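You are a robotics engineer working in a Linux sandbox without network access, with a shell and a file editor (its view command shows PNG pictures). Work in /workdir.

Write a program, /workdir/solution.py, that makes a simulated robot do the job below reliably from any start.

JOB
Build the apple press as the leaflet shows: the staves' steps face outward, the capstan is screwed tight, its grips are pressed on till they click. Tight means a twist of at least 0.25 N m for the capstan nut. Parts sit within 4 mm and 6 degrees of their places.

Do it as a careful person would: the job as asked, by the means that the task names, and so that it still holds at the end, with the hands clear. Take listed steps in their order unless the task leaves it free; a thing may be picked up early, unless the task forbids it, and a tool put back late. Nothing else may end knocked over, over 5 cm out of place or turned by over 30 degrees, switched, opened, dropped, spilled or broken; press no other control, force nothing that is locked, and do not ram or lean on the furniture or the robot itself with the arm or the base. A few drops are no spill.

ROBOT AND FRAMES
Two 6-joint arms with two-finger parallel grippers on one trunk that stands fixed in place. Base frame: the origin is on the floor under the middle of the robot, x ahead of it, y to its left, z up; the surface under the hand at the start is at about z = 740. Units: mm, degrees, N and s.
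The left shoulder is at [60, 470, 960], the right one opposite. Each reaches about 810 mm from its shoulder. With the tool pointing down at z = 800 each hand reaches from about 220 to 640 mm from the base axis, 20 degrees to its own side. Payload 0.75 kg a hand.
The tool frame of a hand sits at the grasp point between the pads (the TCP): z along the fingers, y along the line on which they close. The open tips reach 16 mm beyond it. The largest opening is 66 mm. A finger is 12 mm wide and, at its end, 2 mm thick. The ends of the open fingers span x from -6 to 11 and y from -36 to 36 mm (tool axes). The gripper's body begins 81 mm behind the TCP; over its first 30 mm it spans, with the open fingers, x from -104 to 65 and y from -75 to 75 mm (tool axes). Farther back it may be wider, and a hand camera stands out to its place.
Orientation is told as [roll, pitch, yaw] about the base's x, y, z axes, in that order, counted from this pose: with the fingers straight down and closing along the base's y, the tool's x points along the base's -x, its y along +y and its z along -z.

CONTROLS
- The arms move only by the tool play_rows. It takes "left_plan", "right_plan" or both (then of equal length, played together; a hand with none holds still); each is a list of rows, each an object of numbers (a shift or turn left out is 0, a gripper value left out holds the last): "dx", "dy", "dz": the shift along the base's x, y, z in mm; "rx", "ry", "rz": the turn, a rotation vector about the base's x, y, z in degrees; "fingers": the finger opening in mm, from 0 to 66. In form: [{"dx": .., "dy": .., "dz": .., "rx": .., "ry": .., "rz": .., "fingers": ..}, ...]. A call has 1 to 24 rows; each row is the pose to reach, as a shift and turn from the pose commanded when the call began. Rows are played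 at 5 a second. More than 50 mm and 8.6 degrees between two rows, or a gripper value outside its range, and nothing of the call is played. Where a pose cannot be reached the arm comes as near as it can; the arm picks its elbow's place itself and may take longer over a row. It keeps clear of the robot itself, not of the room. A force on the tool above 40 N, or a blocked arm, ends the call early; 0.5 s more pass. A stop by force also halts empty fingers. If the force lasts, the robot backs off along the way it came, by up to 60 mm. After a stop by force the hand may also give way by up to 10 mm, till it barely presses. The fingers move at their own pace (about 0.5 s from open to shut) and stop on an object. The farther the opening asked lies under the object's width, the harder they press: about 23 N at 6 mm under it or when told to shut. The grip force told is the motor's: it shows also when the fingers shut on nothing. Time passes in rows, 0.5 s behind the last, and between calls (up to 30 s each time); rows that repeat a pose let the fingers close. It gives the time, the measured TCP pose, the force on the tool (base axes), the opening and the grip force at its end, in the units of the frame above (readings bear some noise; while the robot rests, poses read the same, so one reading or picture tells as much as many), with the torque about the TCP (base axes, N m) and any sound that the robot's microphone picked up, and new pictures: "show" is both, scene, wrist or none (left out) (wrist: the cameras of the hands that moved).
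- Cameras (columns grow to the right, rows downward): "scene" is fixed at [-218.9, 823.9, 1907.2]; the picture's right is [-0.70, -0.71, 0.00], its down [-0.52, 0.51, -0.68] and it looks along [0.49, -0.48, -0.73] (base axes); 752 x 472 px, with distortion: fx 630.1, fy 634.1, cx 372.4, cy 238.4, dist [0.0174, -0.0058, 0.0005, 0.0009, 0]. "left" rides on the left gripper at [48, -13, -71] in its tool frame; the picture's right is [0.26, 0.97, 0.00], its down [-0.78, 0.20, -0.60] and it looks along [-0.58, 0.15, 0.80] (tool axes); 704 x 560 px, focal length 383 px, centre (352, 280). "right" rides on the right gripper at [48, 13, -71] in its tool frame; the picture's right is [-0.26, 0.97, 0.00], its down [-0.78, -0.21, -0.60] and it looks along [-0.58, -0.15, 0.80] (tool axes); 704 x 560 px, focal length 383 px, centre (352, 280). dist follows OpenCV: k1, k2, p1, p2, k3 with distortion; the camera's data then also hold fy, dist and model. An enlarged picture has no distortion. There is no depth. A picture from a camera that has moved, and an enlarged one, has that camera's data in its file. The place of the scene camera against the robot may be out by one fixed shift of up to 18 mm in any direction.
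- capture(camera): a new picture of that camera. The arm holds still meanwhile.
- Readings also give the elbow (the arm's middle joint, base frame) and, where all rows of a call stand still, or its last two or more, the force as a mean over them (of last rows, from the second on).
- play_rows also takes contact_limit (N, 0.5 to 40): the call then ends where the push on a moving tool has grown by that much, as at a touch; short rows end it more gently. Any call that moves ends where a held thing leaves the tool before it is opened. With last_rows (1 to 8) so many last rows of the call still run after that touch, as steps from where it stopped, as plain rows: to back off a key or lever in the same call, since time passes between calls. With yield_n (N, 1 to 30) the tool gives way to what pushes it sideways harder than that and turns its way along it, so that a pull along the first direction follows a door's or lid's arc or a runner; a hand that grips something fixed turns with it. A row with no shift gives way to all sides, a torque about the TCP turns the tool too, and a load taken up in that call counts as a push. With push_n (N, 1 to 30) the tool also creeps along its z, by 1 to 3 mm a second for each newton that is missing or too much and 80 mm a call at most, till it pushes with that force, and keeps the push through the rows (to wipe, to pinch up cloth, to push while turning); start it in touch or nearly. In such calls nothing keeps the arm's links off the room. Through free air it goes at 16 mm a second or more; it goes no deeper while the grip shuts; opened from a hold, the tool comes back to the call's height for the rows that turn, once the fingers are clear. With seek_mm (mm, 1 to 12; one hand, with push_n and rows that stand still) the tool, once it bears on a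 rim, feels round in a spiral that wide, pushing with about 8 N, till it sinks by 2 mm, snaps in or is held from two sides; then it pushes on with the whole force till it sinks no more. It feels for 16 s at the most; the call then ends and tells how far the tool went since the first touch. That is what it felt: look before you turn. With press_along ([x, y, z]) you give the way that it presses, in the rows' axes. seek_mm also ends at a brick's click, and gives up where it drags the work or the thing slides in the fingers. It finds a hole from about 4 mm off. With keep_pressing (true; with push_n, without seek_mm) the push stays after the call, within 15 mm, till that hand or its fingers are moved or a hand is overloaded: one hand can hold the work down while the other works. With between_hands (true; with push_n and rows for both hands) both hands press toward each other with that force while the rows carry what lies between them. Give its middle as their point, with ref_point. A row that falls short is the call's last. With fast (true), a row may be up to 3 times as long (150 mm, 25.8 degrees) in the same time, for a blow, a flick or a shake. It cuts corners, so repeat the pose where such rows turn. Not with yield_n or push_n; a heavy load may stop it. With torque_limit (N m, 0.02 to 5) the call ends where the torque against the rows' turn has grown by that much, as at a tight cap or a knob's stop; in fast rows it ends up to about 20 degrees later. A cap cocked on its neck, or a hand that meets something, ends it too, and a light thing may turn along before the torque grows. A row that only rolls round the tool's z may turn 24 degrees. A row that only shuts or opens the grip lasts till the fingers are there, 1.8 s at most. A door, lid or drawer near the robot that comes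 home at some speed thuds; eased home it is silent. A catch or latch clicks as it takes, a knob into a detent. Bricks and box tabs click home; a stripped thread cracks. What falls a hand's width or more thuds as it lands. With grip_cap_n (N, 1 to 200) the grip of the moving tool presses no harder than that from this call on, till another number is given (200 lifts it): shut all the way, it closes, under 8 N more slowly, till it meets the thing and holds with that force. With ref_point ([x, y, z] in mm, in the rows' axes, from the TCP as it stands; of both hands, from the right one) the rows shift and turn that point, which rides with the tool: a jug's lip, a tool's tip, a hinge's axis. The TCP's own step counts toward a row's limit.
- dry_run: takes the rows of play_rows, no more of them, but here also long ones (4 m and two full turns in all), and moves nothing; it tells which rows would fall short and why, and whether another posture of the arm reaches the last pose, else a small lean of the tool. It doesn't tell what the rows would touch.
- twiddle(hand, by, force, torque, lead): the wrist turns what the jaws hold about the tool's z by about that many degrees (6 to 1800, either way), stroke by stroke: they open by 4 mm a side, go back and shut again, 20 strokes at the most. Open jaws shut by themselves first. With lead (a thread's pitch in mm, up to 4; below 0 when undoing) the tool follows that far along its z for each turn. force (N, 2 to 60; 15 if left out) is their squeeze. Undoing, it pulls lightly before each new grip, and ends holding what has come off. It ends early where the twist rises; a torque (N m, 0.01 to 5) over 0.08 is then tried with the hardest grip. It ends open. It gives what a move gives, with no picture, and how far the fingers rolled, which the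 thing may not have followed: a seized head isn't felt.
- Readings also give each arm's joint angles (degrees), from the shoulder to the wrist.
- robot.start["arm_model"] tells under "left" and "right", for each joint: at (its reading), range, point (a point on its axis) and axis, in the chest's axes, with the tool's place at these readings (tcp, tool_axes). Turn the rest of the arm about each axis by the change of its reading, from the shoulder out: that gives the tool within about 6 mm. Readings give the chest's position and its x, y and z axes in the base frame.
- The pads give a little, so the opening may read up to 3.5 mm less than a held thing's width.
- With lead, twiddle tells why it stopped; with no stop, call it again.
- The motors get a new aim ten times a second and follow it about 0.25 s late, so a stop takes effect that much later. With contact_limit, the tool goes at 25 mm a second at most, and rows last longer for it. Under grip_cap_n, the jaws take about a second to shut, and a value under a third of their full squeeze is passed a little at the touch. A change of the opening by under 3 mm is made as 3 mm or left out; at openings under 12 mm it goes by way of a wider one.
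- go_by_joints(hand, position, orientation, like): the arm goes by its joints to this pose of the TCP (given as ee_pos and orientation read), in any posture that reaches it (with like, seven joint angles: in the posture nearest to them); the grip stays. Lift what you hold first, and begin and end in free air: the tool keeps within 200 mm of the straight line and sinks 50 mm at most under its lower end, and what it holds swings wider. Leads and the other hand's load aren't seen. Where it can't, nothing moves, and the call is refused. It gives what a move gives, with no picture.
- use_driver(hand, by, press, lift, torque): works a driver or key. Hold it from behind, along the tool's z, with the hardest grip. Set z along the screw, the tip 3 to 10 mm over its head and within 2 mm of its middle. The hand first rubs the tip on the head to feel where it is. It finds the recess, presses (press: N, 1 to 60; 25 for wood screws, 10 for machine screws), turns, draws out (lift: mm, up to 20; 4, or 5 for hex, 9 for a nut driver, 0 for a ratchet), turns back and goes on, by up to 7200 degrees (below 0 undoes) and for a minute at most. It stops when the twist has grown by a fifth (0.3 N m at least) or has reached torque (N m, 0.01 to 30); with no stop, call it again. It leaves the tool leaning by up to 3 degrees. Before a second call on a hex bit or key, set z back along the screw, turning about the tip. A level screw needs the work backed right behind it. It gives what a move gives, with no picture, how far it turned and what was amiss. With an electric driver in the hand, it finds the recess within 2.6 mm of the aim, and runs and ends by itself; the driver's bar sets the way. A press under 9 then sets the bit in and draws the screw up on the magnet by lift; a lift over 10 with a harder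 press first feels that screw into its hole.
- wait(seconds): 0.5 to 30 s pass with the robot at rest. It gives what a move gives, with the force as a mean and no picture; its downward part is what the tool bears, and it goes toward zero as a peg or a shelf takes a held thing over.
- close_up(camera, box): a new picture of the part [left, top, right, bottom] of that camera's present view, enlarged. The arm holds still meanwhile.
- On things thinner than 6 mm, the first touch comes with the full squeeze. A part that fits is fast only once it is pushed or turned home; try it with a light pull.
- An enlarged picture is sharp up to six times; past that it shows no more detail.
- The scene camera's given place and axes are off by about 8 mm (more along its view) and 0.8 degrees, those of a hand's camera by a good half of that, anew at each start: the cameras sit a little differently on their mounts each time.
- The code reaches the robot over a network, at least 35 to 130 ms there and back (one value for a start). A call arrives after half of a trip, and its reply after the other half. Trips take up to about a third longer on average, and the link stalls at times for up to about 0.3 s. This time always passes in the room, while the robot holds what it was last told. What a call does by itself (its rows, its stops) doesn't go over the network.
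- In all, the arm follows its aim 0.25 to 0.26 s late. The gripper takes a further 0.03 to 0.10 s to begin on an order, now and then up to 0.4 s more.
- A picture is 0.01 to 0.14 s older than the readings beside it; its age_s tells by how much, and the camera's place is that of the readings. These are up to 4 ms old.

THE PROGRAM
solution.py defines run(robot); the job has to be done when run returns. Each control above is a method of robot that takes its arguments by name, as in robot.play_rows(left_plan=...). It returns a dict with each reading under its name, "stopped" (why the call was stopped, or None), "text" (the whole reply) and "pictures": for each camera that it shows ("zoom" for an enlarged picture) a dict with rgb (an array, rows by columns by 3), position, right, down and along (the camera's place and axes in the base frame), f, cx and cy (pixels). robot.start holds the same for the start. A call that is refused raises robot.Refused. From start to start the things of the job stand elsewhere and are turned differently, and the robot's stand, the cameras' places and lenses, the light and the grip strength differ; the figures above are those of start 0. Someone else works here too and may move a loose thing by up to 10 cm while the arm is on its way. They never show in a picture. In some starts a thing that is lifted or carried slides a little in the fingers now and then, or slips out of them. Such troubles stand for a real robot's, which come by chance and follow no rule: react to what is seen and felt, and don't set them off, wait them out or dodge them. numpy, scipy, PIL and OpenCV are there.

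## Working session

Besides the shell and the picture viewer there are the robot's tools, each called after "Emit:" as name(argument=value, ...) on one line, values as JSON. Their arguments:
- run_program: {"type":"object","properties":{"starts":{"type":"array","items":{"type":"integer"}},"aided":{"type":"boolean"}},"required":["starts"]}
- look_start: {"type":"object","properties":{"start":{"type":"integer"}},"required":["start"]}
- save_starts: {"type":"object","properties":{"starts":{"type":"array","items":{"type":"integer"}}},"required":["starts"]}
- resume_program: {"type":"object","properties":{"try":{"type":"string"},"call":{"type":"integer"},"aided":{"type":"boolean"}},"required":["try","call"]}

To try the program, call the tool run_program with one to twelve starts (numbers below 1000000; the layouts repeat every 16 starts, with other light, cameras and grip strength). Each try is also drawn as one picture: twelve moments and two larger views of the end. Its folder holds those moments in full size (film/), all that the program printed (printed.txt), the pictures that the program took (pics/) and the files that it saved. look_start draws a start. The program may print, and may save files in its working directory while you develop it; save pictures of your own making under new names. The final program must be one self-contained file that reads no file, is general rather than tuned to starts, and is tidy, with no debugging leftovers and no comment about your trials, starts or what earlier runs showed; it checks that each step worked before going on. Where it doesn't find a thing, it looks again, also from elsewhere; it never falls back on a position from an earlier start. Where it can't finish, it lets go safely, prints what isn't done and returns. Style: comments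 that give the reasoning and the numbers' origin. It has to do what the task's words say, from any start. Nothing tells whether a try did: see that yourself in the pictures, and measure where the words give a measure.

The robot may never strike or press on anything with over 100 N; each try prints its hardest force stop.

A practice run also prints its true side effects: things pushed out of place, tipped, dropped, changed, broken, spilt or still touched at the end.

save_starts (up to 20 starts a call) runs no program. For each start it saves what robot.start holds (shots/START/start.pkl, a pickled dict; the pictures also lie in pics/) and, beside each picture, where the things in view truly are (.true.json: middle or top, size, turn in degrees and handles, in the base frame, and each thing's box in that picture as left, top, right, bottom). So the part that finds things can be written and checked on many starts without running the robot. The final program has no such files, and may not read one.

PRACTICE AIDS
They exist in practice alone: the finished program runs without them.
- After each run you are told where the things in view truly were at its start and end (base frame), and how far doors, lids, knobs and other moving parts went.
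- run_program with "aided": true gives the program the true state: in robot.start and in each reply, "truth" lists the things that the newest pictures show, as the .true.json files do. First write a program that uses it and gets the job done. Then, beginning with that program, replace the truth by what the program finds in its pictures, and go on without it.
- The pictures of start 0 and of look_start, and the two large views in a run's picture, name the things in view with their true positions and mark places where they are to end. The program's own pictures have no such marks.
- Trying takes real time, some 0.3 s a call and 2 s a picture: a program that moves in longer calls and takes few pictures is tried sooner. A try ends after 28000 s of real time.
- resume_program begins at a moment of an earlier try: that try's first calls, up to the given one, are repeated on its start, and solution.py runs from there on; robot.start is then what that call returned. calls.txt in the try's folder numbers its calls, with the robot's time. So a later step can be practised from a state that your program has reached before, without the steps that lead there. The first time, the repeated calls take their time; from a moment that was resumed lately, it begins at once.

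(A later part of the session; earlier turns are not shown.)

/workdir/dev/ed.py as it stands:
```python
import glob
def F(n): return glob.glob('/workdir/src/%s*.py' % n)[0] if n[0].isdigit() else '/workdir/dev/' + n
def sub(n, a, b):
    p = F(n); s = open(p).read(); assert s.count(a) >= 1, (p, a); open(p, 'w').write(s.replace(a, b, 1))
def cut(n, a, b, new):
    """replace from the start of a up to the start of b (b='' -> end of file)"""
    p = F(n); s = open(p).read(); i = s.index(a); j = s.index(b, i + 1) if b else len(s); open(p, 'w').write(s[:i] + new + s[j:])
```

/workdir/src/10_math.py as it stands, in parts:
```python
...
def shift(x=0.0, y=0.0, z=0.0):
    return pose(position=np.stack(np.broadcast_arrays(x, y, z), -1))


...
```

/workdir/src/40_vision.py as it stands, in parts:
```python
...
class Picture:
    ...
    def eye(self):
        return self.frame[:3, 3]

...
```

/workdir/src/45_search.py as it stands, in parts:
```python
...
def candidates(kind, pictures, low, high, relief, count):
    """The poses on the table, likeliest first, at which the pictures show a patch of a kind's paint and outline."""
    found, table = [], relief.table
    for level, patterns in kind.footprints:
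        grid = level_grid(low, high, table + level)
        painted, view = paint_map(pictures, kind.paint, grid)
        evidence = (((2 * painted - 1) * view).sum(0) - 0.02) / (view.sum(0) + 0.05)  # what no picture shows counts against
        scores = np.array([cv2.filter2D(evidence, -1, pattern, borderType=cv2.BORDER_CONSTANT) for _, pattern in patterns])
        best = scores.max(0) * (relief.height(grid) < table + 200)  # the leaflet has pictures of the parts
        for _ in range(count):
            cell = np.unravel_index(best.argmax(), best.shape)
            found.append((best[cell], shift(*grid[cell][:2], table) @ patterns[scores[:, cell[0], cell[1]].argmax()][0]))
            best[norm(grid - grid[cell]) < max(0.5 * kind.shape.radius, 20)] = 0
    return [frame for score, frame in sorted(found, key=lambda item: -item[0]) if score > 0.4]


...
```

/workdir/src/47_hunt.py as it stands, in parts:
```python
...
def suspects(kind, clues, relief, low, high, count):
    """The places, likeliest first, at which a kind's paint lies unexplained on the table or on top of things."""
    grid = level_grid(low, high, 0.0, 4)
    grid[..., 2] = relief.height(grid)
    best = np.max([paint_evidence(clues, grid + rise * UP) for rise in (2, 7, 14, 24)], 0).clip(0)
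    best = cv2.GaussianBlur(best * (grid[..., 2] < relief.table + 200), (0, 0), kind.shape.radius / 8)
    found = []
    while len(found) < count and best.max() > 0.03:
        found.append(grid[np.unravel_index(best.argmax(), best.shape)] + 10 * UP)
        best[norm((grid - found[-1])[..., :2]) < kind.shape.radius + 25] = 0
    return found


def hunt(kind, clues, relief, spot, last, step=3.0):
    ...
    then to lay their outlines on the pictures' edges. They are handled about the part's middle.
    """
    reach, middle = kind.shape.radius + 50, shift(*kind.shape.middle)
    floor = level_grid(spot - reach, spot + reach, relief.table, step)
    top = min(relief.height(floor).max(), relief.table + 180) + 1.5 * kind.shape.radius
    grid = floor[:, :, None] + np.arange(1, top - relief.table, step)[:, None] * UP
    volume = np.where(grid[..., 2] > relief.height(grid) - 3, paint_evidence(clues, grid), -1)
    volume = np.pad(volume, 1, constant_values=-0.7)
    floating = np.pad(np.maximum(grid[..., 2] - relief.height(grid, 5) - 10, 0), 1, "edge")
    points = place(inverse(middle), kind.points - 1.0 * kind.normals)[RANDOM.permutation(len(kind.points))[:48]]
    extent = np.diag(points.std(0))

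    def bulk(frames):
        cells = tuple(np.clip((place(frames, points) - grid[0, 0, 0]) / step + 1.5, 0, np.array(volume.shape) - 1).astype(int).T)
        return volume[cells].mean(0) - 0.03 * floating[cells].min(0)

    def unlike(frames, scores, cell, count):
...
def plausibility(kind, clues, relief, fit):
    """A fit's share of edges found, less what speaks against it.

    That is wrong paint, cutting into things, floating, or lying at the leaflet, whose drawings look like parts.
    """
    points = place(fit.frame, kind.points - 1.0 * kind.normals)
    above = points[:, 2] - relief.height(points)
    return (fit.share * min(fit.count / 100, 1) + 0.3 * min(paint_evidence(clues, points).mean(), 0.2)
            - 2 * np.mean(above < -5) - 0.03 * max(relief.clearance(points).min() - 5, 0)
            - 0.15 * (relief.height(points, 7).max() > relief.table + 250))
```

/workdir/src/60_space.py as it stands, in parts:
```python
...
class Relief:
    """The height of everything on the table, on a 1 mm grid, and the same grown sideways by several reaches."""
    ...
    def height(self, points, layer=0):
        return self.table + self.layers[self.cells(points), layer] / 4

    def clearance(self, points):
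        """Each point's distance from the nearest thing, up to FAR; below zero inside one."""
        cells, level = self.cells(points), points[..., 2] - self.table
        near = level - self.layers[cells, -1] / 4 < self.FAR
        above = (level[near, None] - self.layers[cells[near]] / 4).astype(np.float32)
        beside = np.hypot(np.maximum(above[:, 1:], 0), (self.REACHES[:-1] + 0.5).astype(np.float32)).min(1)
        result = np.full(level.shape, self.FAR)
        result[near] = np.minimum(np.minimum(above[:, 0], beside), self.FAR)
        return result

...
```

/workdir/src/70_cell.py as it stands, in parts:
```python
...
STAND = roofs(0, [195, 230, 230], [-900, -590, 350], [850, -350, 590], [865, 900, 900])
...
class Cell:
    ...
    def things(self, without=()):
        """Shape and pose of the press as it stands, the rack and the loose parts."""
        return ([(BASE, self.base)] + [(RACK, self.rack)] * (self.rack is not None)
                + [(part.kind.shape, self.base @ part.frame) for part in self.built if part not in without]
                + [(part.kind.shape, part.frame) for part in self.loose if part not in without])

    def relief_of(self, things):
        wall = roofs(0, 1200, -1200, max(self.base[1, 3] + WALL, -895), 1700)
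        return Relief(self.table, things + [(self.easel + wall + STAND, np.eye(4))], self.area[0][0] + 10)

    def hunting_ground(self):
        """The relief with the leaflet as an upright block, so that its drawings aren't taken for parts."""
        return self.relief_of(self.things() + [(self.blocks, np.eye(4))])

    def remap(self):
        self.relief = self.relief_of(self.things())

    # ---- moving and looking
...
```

View /workdir/tmp/m.png

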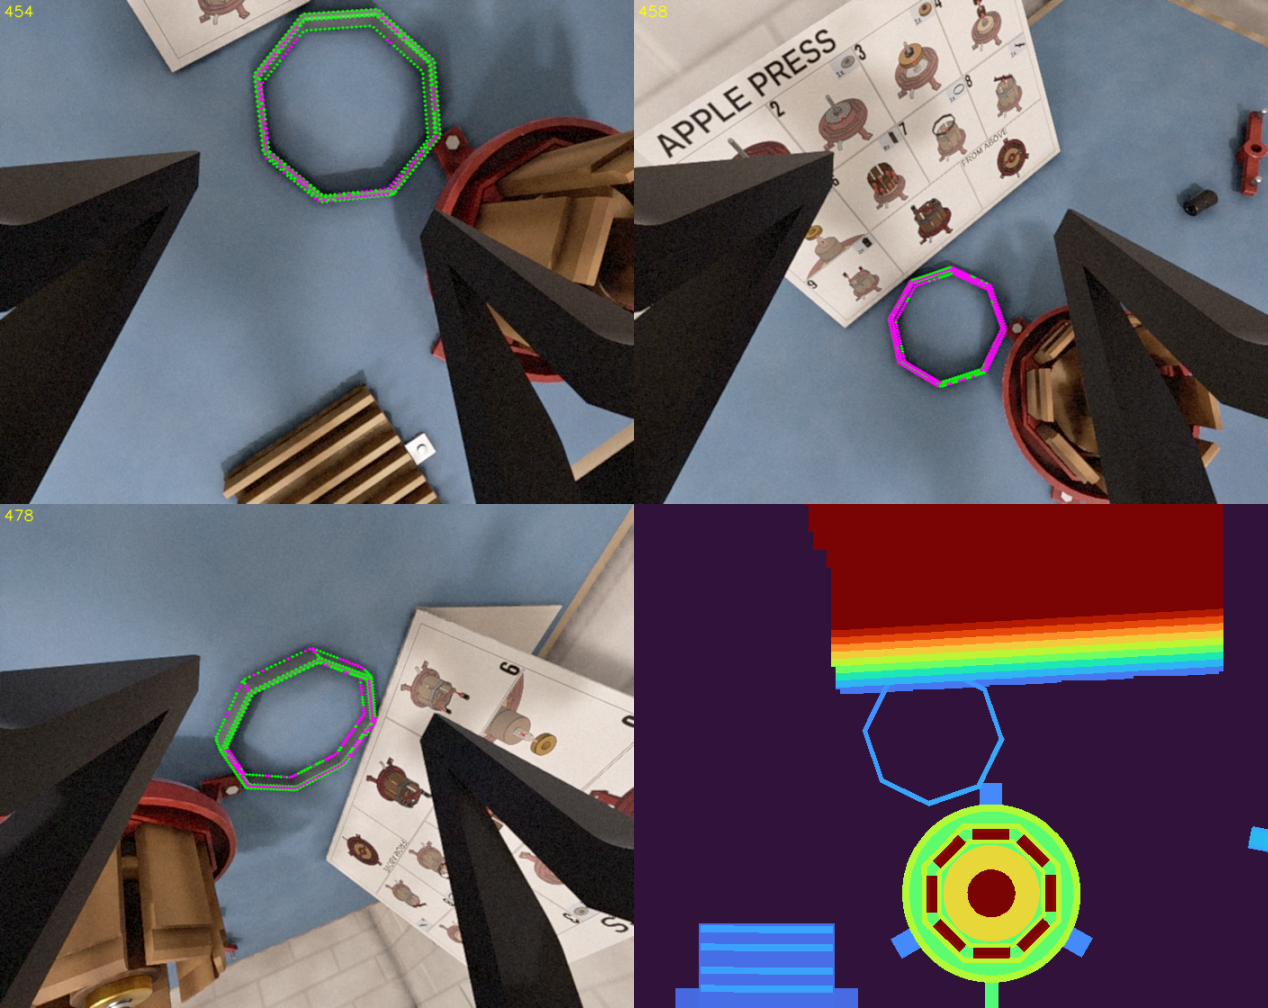

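```bash
cd /workdir; ls runs/*/case_* | wc -l; ls runs/*/case_* | cut -d/ -f2 | uniq -c | tr '\n' ' '; cp -r src /tmp/src_before_leaflet; cat > /tmp/e.py <<'E'
from ed import *
sub('70','''        """The relief with the leaflet as an upright block, so that its drawings aren't taken for parts."""
        return self.relief_of(self.things() + [(self.blocks, np.eye(4))])
''','''        """The relief with the leaflet as an upright block, so that its drawings aren't taken for parts.

        What falls on the leaflet slides down to its foot. So the block is set back by the 20 mm that shadow and margin added, and 8 more.
        """
        return Relief(self.table, self.things() + [(self.blocks, shift(28)), (STAND, np.eye(4))])
''')
sub('60','''    def clearance(self, points):
        """Each point's distance''','''    def tall(self, points, layer=0):
        """Whether the points are at something taller than the press, such as the leaflet."""
        return self.height(points, layer) > self.table + 250

    def gap_under(self, points):
        """How high the points are over what might bear them; nothing stays on a tall thing."""
        return points[..., 2] - np.where(self.tall(points, 5), self.table, self.height(points, 5))

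    def clearance(self, points):
        """Each point's distance''')
sub('47','''np.maximum(grid[..., 2] - relief.height(grid, 5) - 10, 0)''','''np.maximum(relief.gap_under(grid) - 10, 0)''')
sub('47','''            - 2 * np.mean(above < -5) - 0.03 * max(relief.clearance(points).min() - 5, 0)
            - 0.15 * (relief.height(points, 7).max() > relief.table + 250))''','''            - 2 * np.mean(above < -5) - 0.03 * max(relief.gap_under(points).min() - 5, 0) - 0.3 * relief.tall(points, 10).mean())''')
sub('47','''best * (grid[..., 2] < relief.table + 200)''','''best * ~relief.tall(grid)''')
sub('45','''(relief.height(grid) < table + 200)''','''~relief.tall(grid)''')
E
dev/x /tmp/e.py; grep -n "hunting_ground\|self.blocks\|table + 200\|table + 250" src/*.py | cut -c1-170; timeout 560 dev/x cases.py '045_start95/case_04*' '045_start95/case_05*' 2>&1 | cut -c1-220
```

```text
213
      1 038_start38       1 038_start40       5 038_start41       1 038_start42       5 038_start43       2 038_start44       5 038_start45       7 038_start47       3 040_start53       1 040_start56       4 040_start57       1 040_start59       1 040_start60      13 040_start63       6 042_start49       8 042_start50      13 042_start52       7 042_start54       3 042_start55      13 042_start58      13 042_start61       9 042_start62       7 044_start64       5 044_start67      13 044_start70       6 044_start72      13 044_start73       5 044_start75       4 044_start77      13 044_start79       2 045_start86       3 045_start88       4 045_start89       1 045_start91       2 045_start93      13 045_start95 src/60_space.py:35:        return self.height(points, layer) > self.table + 250
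src/70_cell.py:61:        self.blocks = self.easel = roofs([200, 680], 1000, -900, 850, [TABLE + 200, TABLE + LEAFLET_HEIGHT])
src/70_cell.py:85:    def hunting_ground(self):
src/70_cell.py:90:        return Relief(self.table, self.things() + [(self.blocks, shift(28)), (STAND, np.eye(4))])
src/70_cell.py:231:        relief = self.hunting_ground() if self.rack is not None else Relief(self.table, self.things())
src/70_cell.py:281:                self.blocks = self.easel = STAND  # the others were only assumed
src/70_cell.py:309:        self.blocks = roofs(x - 2.5, 1000, y - 2.5, y + 2.5, self.table + LEAFLET_HEIGHT)
src/70_cell.py:328:            frames = candidates(kind, pictures, *self.area, self.hunting_ground(), count + 2) if count else []
src/70_cell.py:357:        near, ground = Part(kind, self.last_seen.setdefault(kind, self.base)).middle, self.hunting_ground()
src/70_cell.py:364:            points[:, 2] = np.minimum(ground.height(points, 4) + 8, self.table + 200)
045_start95/case_0454_2 t hoop 6s old None new 0.69/2 (array([702., 171., 749.]), array([-0.  , -0.03,  1.  ]), array([], dtype=float64)) true []
045_start95/case_0456_3 t hoop 4s old None new 0.58/3 (array([703., 171., 749.]), array([-0.05, -0.04,  1.  ]), array([], dtype=float64)) true []
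045_start95/case_0456_4 t hoop 8s old None new 0.60/3 (array([703., 171., 749.]), array([0.02, 0.02, 1.  ]), array([], dtype=float64)) true []
045_start95/case_0463_5 t hoop 10s old None new 0.52/4 (array([702., 171., 750.]), array([-0.03,  0.03,  1.  ]), array([], dtype=float64)) true []
045_start95/case_0463_6 t hoop 4s old None new 0.59/3 (array([703., 171., 749.]), array([0.  , 0.03, 1.  ]), array([], dtype=float64)) true []
045_start95/case_0463_7 t hoop 9s old None new 0.52/4 (array([702., 171., 750.]), array([0.04, 0.  , 1.  ]), array([], dtype=float64)) true []
045_start95/case_0480_8 t hoop 6s old None new 0.53/2 (array([703., 172., 752.]), array([ 0.07, -0.02,  1.  ]), array([], dtype=float64)) true []
045_start95/case_0488_10 t hoop 9s old None new 0.57/3 (array([702., 174., 752.]), array([ 0.01, -0.04,  1.  ]), array([], dtype=float64)) true []
045_start95/case_0488_11 t hoop 8s old None new 0.54/3 (array([702., 174., 752.]), array([-0.04,  0.02,  1.  ]), array([], dtype=float64)) true []
045_start95/case_0488_9 t hoop 8s old None new 0.50/3 (array([702., 174., 752.]), array([-0.02,  0.04,  1.  ]), array([], dtype=float64)) true []
045_start95/case_0501_12 t hoop 8s old None new 0.50/3 (array([702., 174., 752.]), array([0.04, 0.01, 1.  ]), array([], dtype=float64)) true []
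045_start95/case_0501_13 t hoop 8s old None new 0.50/3 (array([702., 174., 751.]), array([ 0.  , -0.04,  1.  ]), array([], dtype=float64)) true []
```

```bash
cd /workdir; ls; ls src dev; wc -l src/*; cat dev/r.py; ls runs | tail -20
```

```text
__pycache__
dev
pics
runs
shots
solution.py
src
start0
tmp
dev:
b1.py
b2.py
b3.py
b4.py
b5.py
blocks.py
body.py
build.py
c1.py
c2.py
c3.py
cases.py
col0.py
d0.py
d1.py
e0.py
ed.py
f1.py
f2.py
fs.py
hook.py
j0.py
j1.py
k0.py
layouts.py
lib.py
m1.py
m10.py
m11.py
m12.py
m13.py
m2.py
m3.py
m4.py
m5.py
m6.py
m7.py
m8.py
m9.py
mc.py
meas.py
meas2.py
meas3.py
meas4.py
meas5.py
meas6.py
mont.py
ms.py
ms_grip.py
ms_nut.py
ms_nut2.py
ms_nut3.py
n0.py
n1.py
o0.py
o1.py
p0.py
p1.py
p2.py
q0.py
q1.py
q2.py
q3.py
r.py
r0.py
rt.py
s0.py
sm
stress.py
t1.py
t2.py
tr.py
trace.py
v0.py
v1.py
v2.py
world.py
x
x0.py

src:
10_math.py
20_mesh.py
30_models.py
35_kinds.py
40_vision.py
45_search.py
47_hunt.py
50_kin.py
55_arm.py
60_space.py
70_cell.py
75_planning.py
80_handling.py
90_job.py
   114 src/10_math.py
   113 src/20_mesh.py
    88 src/30_models.py
   126 src/35_kinds.py
   273 src/40_vision.py
    79 src/45_search.py
   174 src/47_hunt.py
   133 src/50_kin.py
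   228 src/55_arm.py
   179 src/60_space.py
   391 src/70_cell.py
   222 src/75_planning.py
   321 src/80_handling.py
   321 src/90_job.py
  2762 total
042_start58
042_start61
042_start62
043_start13
044_start64
044_start67
044_start70
044_start72
044_start73
044_start75
044_start77
044_start79
045_start85
045_start86
045_start88
045_start89
045_start90
045_start91
045_start93
045_start95
```

```bash
cd /workdir; diff -ru /tmp/src_before_leaflet src; cat dev/cases.py; cat dev/build.py
```

```text
diff -ru /tmp/src_before_leaflet/45_search.py src/45_search.py
--- /tmp/src_before_leaflet/45_search.py	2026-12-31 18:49:14.082593160 +0000
+++ src/45_search.py	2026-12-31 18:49:14.107016739 +0000
@@ -41,7 +41,7 @@
         painted, view = paint_map(pictures, kind.paint, grid)
         evidence = (((2 * painted - 1) * view).sum(0) - 0.02) / (view.sum(0) + 0.05)  # what no picture shows counts against
         scores = np.array([cv2.filter2D(evidence, -1, pattern, borderType=cv2.BORDER_CONSTANT) for _, pattern in patterns])
-        best = scores.max(0) * (relief.height(grid) < table + 200)  # the leaflet has pictures of the parts
+        best = scores.max(0) * ~relief.tall(grid)  # the leaflet has pictures of the parts
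         for _ in range(count):
             cell = np.unravel_index(best.argmax(), best.shape)
             found.append((best[cell], shift(*grid[cell][:2], table) @ patterns[scores[:, cell[0], cell[1]].argmax()][0]))
diff -ru /tmp/src_before_leaflet/47_hunt.py src/47_hunt.py
--- /tmp/src_before_leaflet/47_hunt.py	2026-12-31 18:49:14.082658180 +0000
+++ src/47_hunt.py	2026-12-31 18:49:14.106823489 +0000
@@ -87,7 +87,7 @@
     grid = level_grid(low, high, 0.0, 4)
     grid[..., 2] = relief.height(grid)
     best = np.max([paint_evidence(clues, grid + rise * UP) for rise in (2, 7, 14, 24)], 0).clip(0)
-    best = cv2.GaussianBlur(best * (grid[..., 2] < relief.table + 200), (0, 0), kind.shape.radius / 8)
+    best = cv2.GaussianBlur(best * ~relief.tall(grid), (0, 0), kind.shape.radius / 8)
     found = []
     while len(found) < count and best.max() > 0.03:
         found.append(grid[np.unravel_index(best.argmax(), best.shape)] + 10 * UP)
@@ -107,7 +107,7 @@
     grid = floor[:, :, None] + np.arange(1, top - relief.table, step)[:, None] * UP
     volume = np.where(grid[..., 2] > relief.height(grid) - 3, paint_evidence(clues, grid), -1)
     volume = np.pad(volume, 1, constant_values=-0.7)
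-    floating = np.pad(np.maximum(grid[..., 2] - relief.height(grid, 5) - 10, 0), 1, "edge")
+    floating = np.pad(np.maximum(relief.gap_under(grid) - 10, 0), 1, "edge")
     points = place(inverse(middle), kind.points - 1.0 * kind.normals)[RANDOM.permutation(len(kind.points))[:48]]
     extent = np.diag(points.std(0))
 
@@ -171,5 +171,4 @@
     points = place(fit.frame, kind.points - 1.0 * kind.normals)
     above = points[:, 2] - relief.height(points)
     return (fit.share * min(fit.count / 100, 1) + 0.3 * min(paint_evidence(clues, points).mean(), 0.2)
-            - 2 * np.mean(above < -5) - 0.03 * max(relief.clearance(points).min() - 5, 0)
-            - 0.15 * (relief.height(points, 7).max() > relief.table + 250))
+            - 2 * np.mean(above < -5) - 0.03 * max(relief.gap_under(points).min() - 5, 0) - 0.3 * relief.tall(points, 10).mean())
diff -ru /tmp/src_before_leaflet/60_space.py src/60_space.py
--- /tmp/src_before_leaflet/60_space.py	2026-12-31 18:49:14.082560510 +0000
+++ src/60_space.py	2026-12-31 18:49:14.106305049 +0000
@@ -30,6 +30,14 @@
     def height(self, points, layer=0):
         return self.table + self.layers[self.cells(points), layer] / 4
 
+    def tall(self, points, layer=0):
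+        """Whether the points are at something taller than the press, such as the leaflet."""
+        return self.height(points, layer) > self.table + 250
+
+    def gap_under(self, points):
+        """How high the points are over what might bear them; nothing stays on a tall thing."""
+        return points[..., 2] - np.where(self.tall(points, 5), self.table, self.height(points, 5))
+
     def clearance(self, points):
         """Each point's distance from the nearest thing, up to FAR; below zero inside one."""
         cells, level = self.cells(points), points[..., 2] - self.table
diff -ru /tmp/src_before_leaflet/70_cell.py src/70_cell.py
--- /tmp/src_before_leaflet/70_cell.py	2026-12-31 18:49:14.082629210 +0000
+++ src/70_cell.py	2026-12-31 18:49:14.105965529 +0000
@@ -83,8 +83,11 @@
         return Relief(self.table, things + [(self.easel + wall + STAND, np.eye(4))], self.area[0][0] + 10)
 
     def hunting_ground(self):
-        """The relief with the leaflet as an upright block, so that its drawings aren't taken for parts."""
-        return self.relief_of(self.things() + [(self.blocks, np.eye(4))])
+        """The relief with the leaflet as an upright block, so that its drawings aren't taken for parts.
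+
+        What falls on the leaflet slides down to its foot. So the block is set back by the 20 mm that shadow and margin added, and 8 more.
+        """
+        return Relief(self.table, self.things() + [(self.blocks, shift(28)), (STAND, np.eye(4))])
 
     def remap(self):
         self.relief = self.relief_of(self.things())
"""re-run pin_down on saved cases: dev/x cases.py glob..."""
from lib import *
def true_of(run,n,kind,near):
    try: log=undump(f'/workdir/runs/{run}/log.pkl')
    except Exception: return None
    T=[t for e in log if n-12<=e['n']<=n+8 for t in e['r'].get('truth',[]) or [] if t['name']==kind.name]
    return T and min(T,key=lambda t:norm(np.subtract(t['centre'],near)))
_p=plausibility
def plausibility(kind,clues,relief,fit):
    m=_p(kind,clues,relief,fit); OUT.append((m,fit,len(clues))); return m
import lib; lib.plausibility=plausibility
for g in sys.argv[1:]:
  for f in sorted(glob.glob('/workdir/runs/'+g)):
    c,kind,spot,r=undump(f); c.bodies={h:Body(a) for h,a in c.arms.items()}
    old=c.loose.pop() if r else None
    upgrade(c); c.remap(); c.best_view=lambda *a:None; c.last_seen.setdefault(kind,c.base); OUT=[]; t=time.time()
    ps=[c.picture(*s) for s in c.shots]; ok=c.pin_down(kind,spot,ps,c.hunting_ground()); p=c.loose[-1] if ok else None
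    m,fit,n=max([o for o in OUT if o[2]==OUT[-1][2]],key=lambda o:o[0]) if OUT else (0,None,0)
    tr=true_of(f.split('/')[-2],int(f.split('_')[-2]),kind,p.middle if p else spot)
    lead=p and (lambda F:np.array([F[0].surplus-x.surplus for x in F[1:]]).round())(flip_fits(kind,[q.covered(c.things([p])) for q in c.surround(p.middle,ps,n)],p.frame))
    print(f[14:-4],kind.name[-6:],'%.0fs'%(time.time()-t),'old',old and (old.middle.round(),old.frame[2,:3].round(2)),'new %.2f/%d'%(m,n),p and (p.middle.round(),p.frame[2,:3].round(2),lead),'true',tr and (np.round(tr['centre']),round(tr['yaw']),round(tr.get('tilt',0))),flush=True)
"""python3 dev/build.py [extra.py ...] -> solution.py (src/*.py + extras); also importable: from build import L"""
import glob,sys,os
def text(extra=()):
    return ''.join(open(f).read() for f in sorted(glob.glob('/workdir/src/*.py'))+list(extra))
if __name__=='__main__':
    open('/workdir/solution.py','w').write(text(sys.argv[1:]))
```

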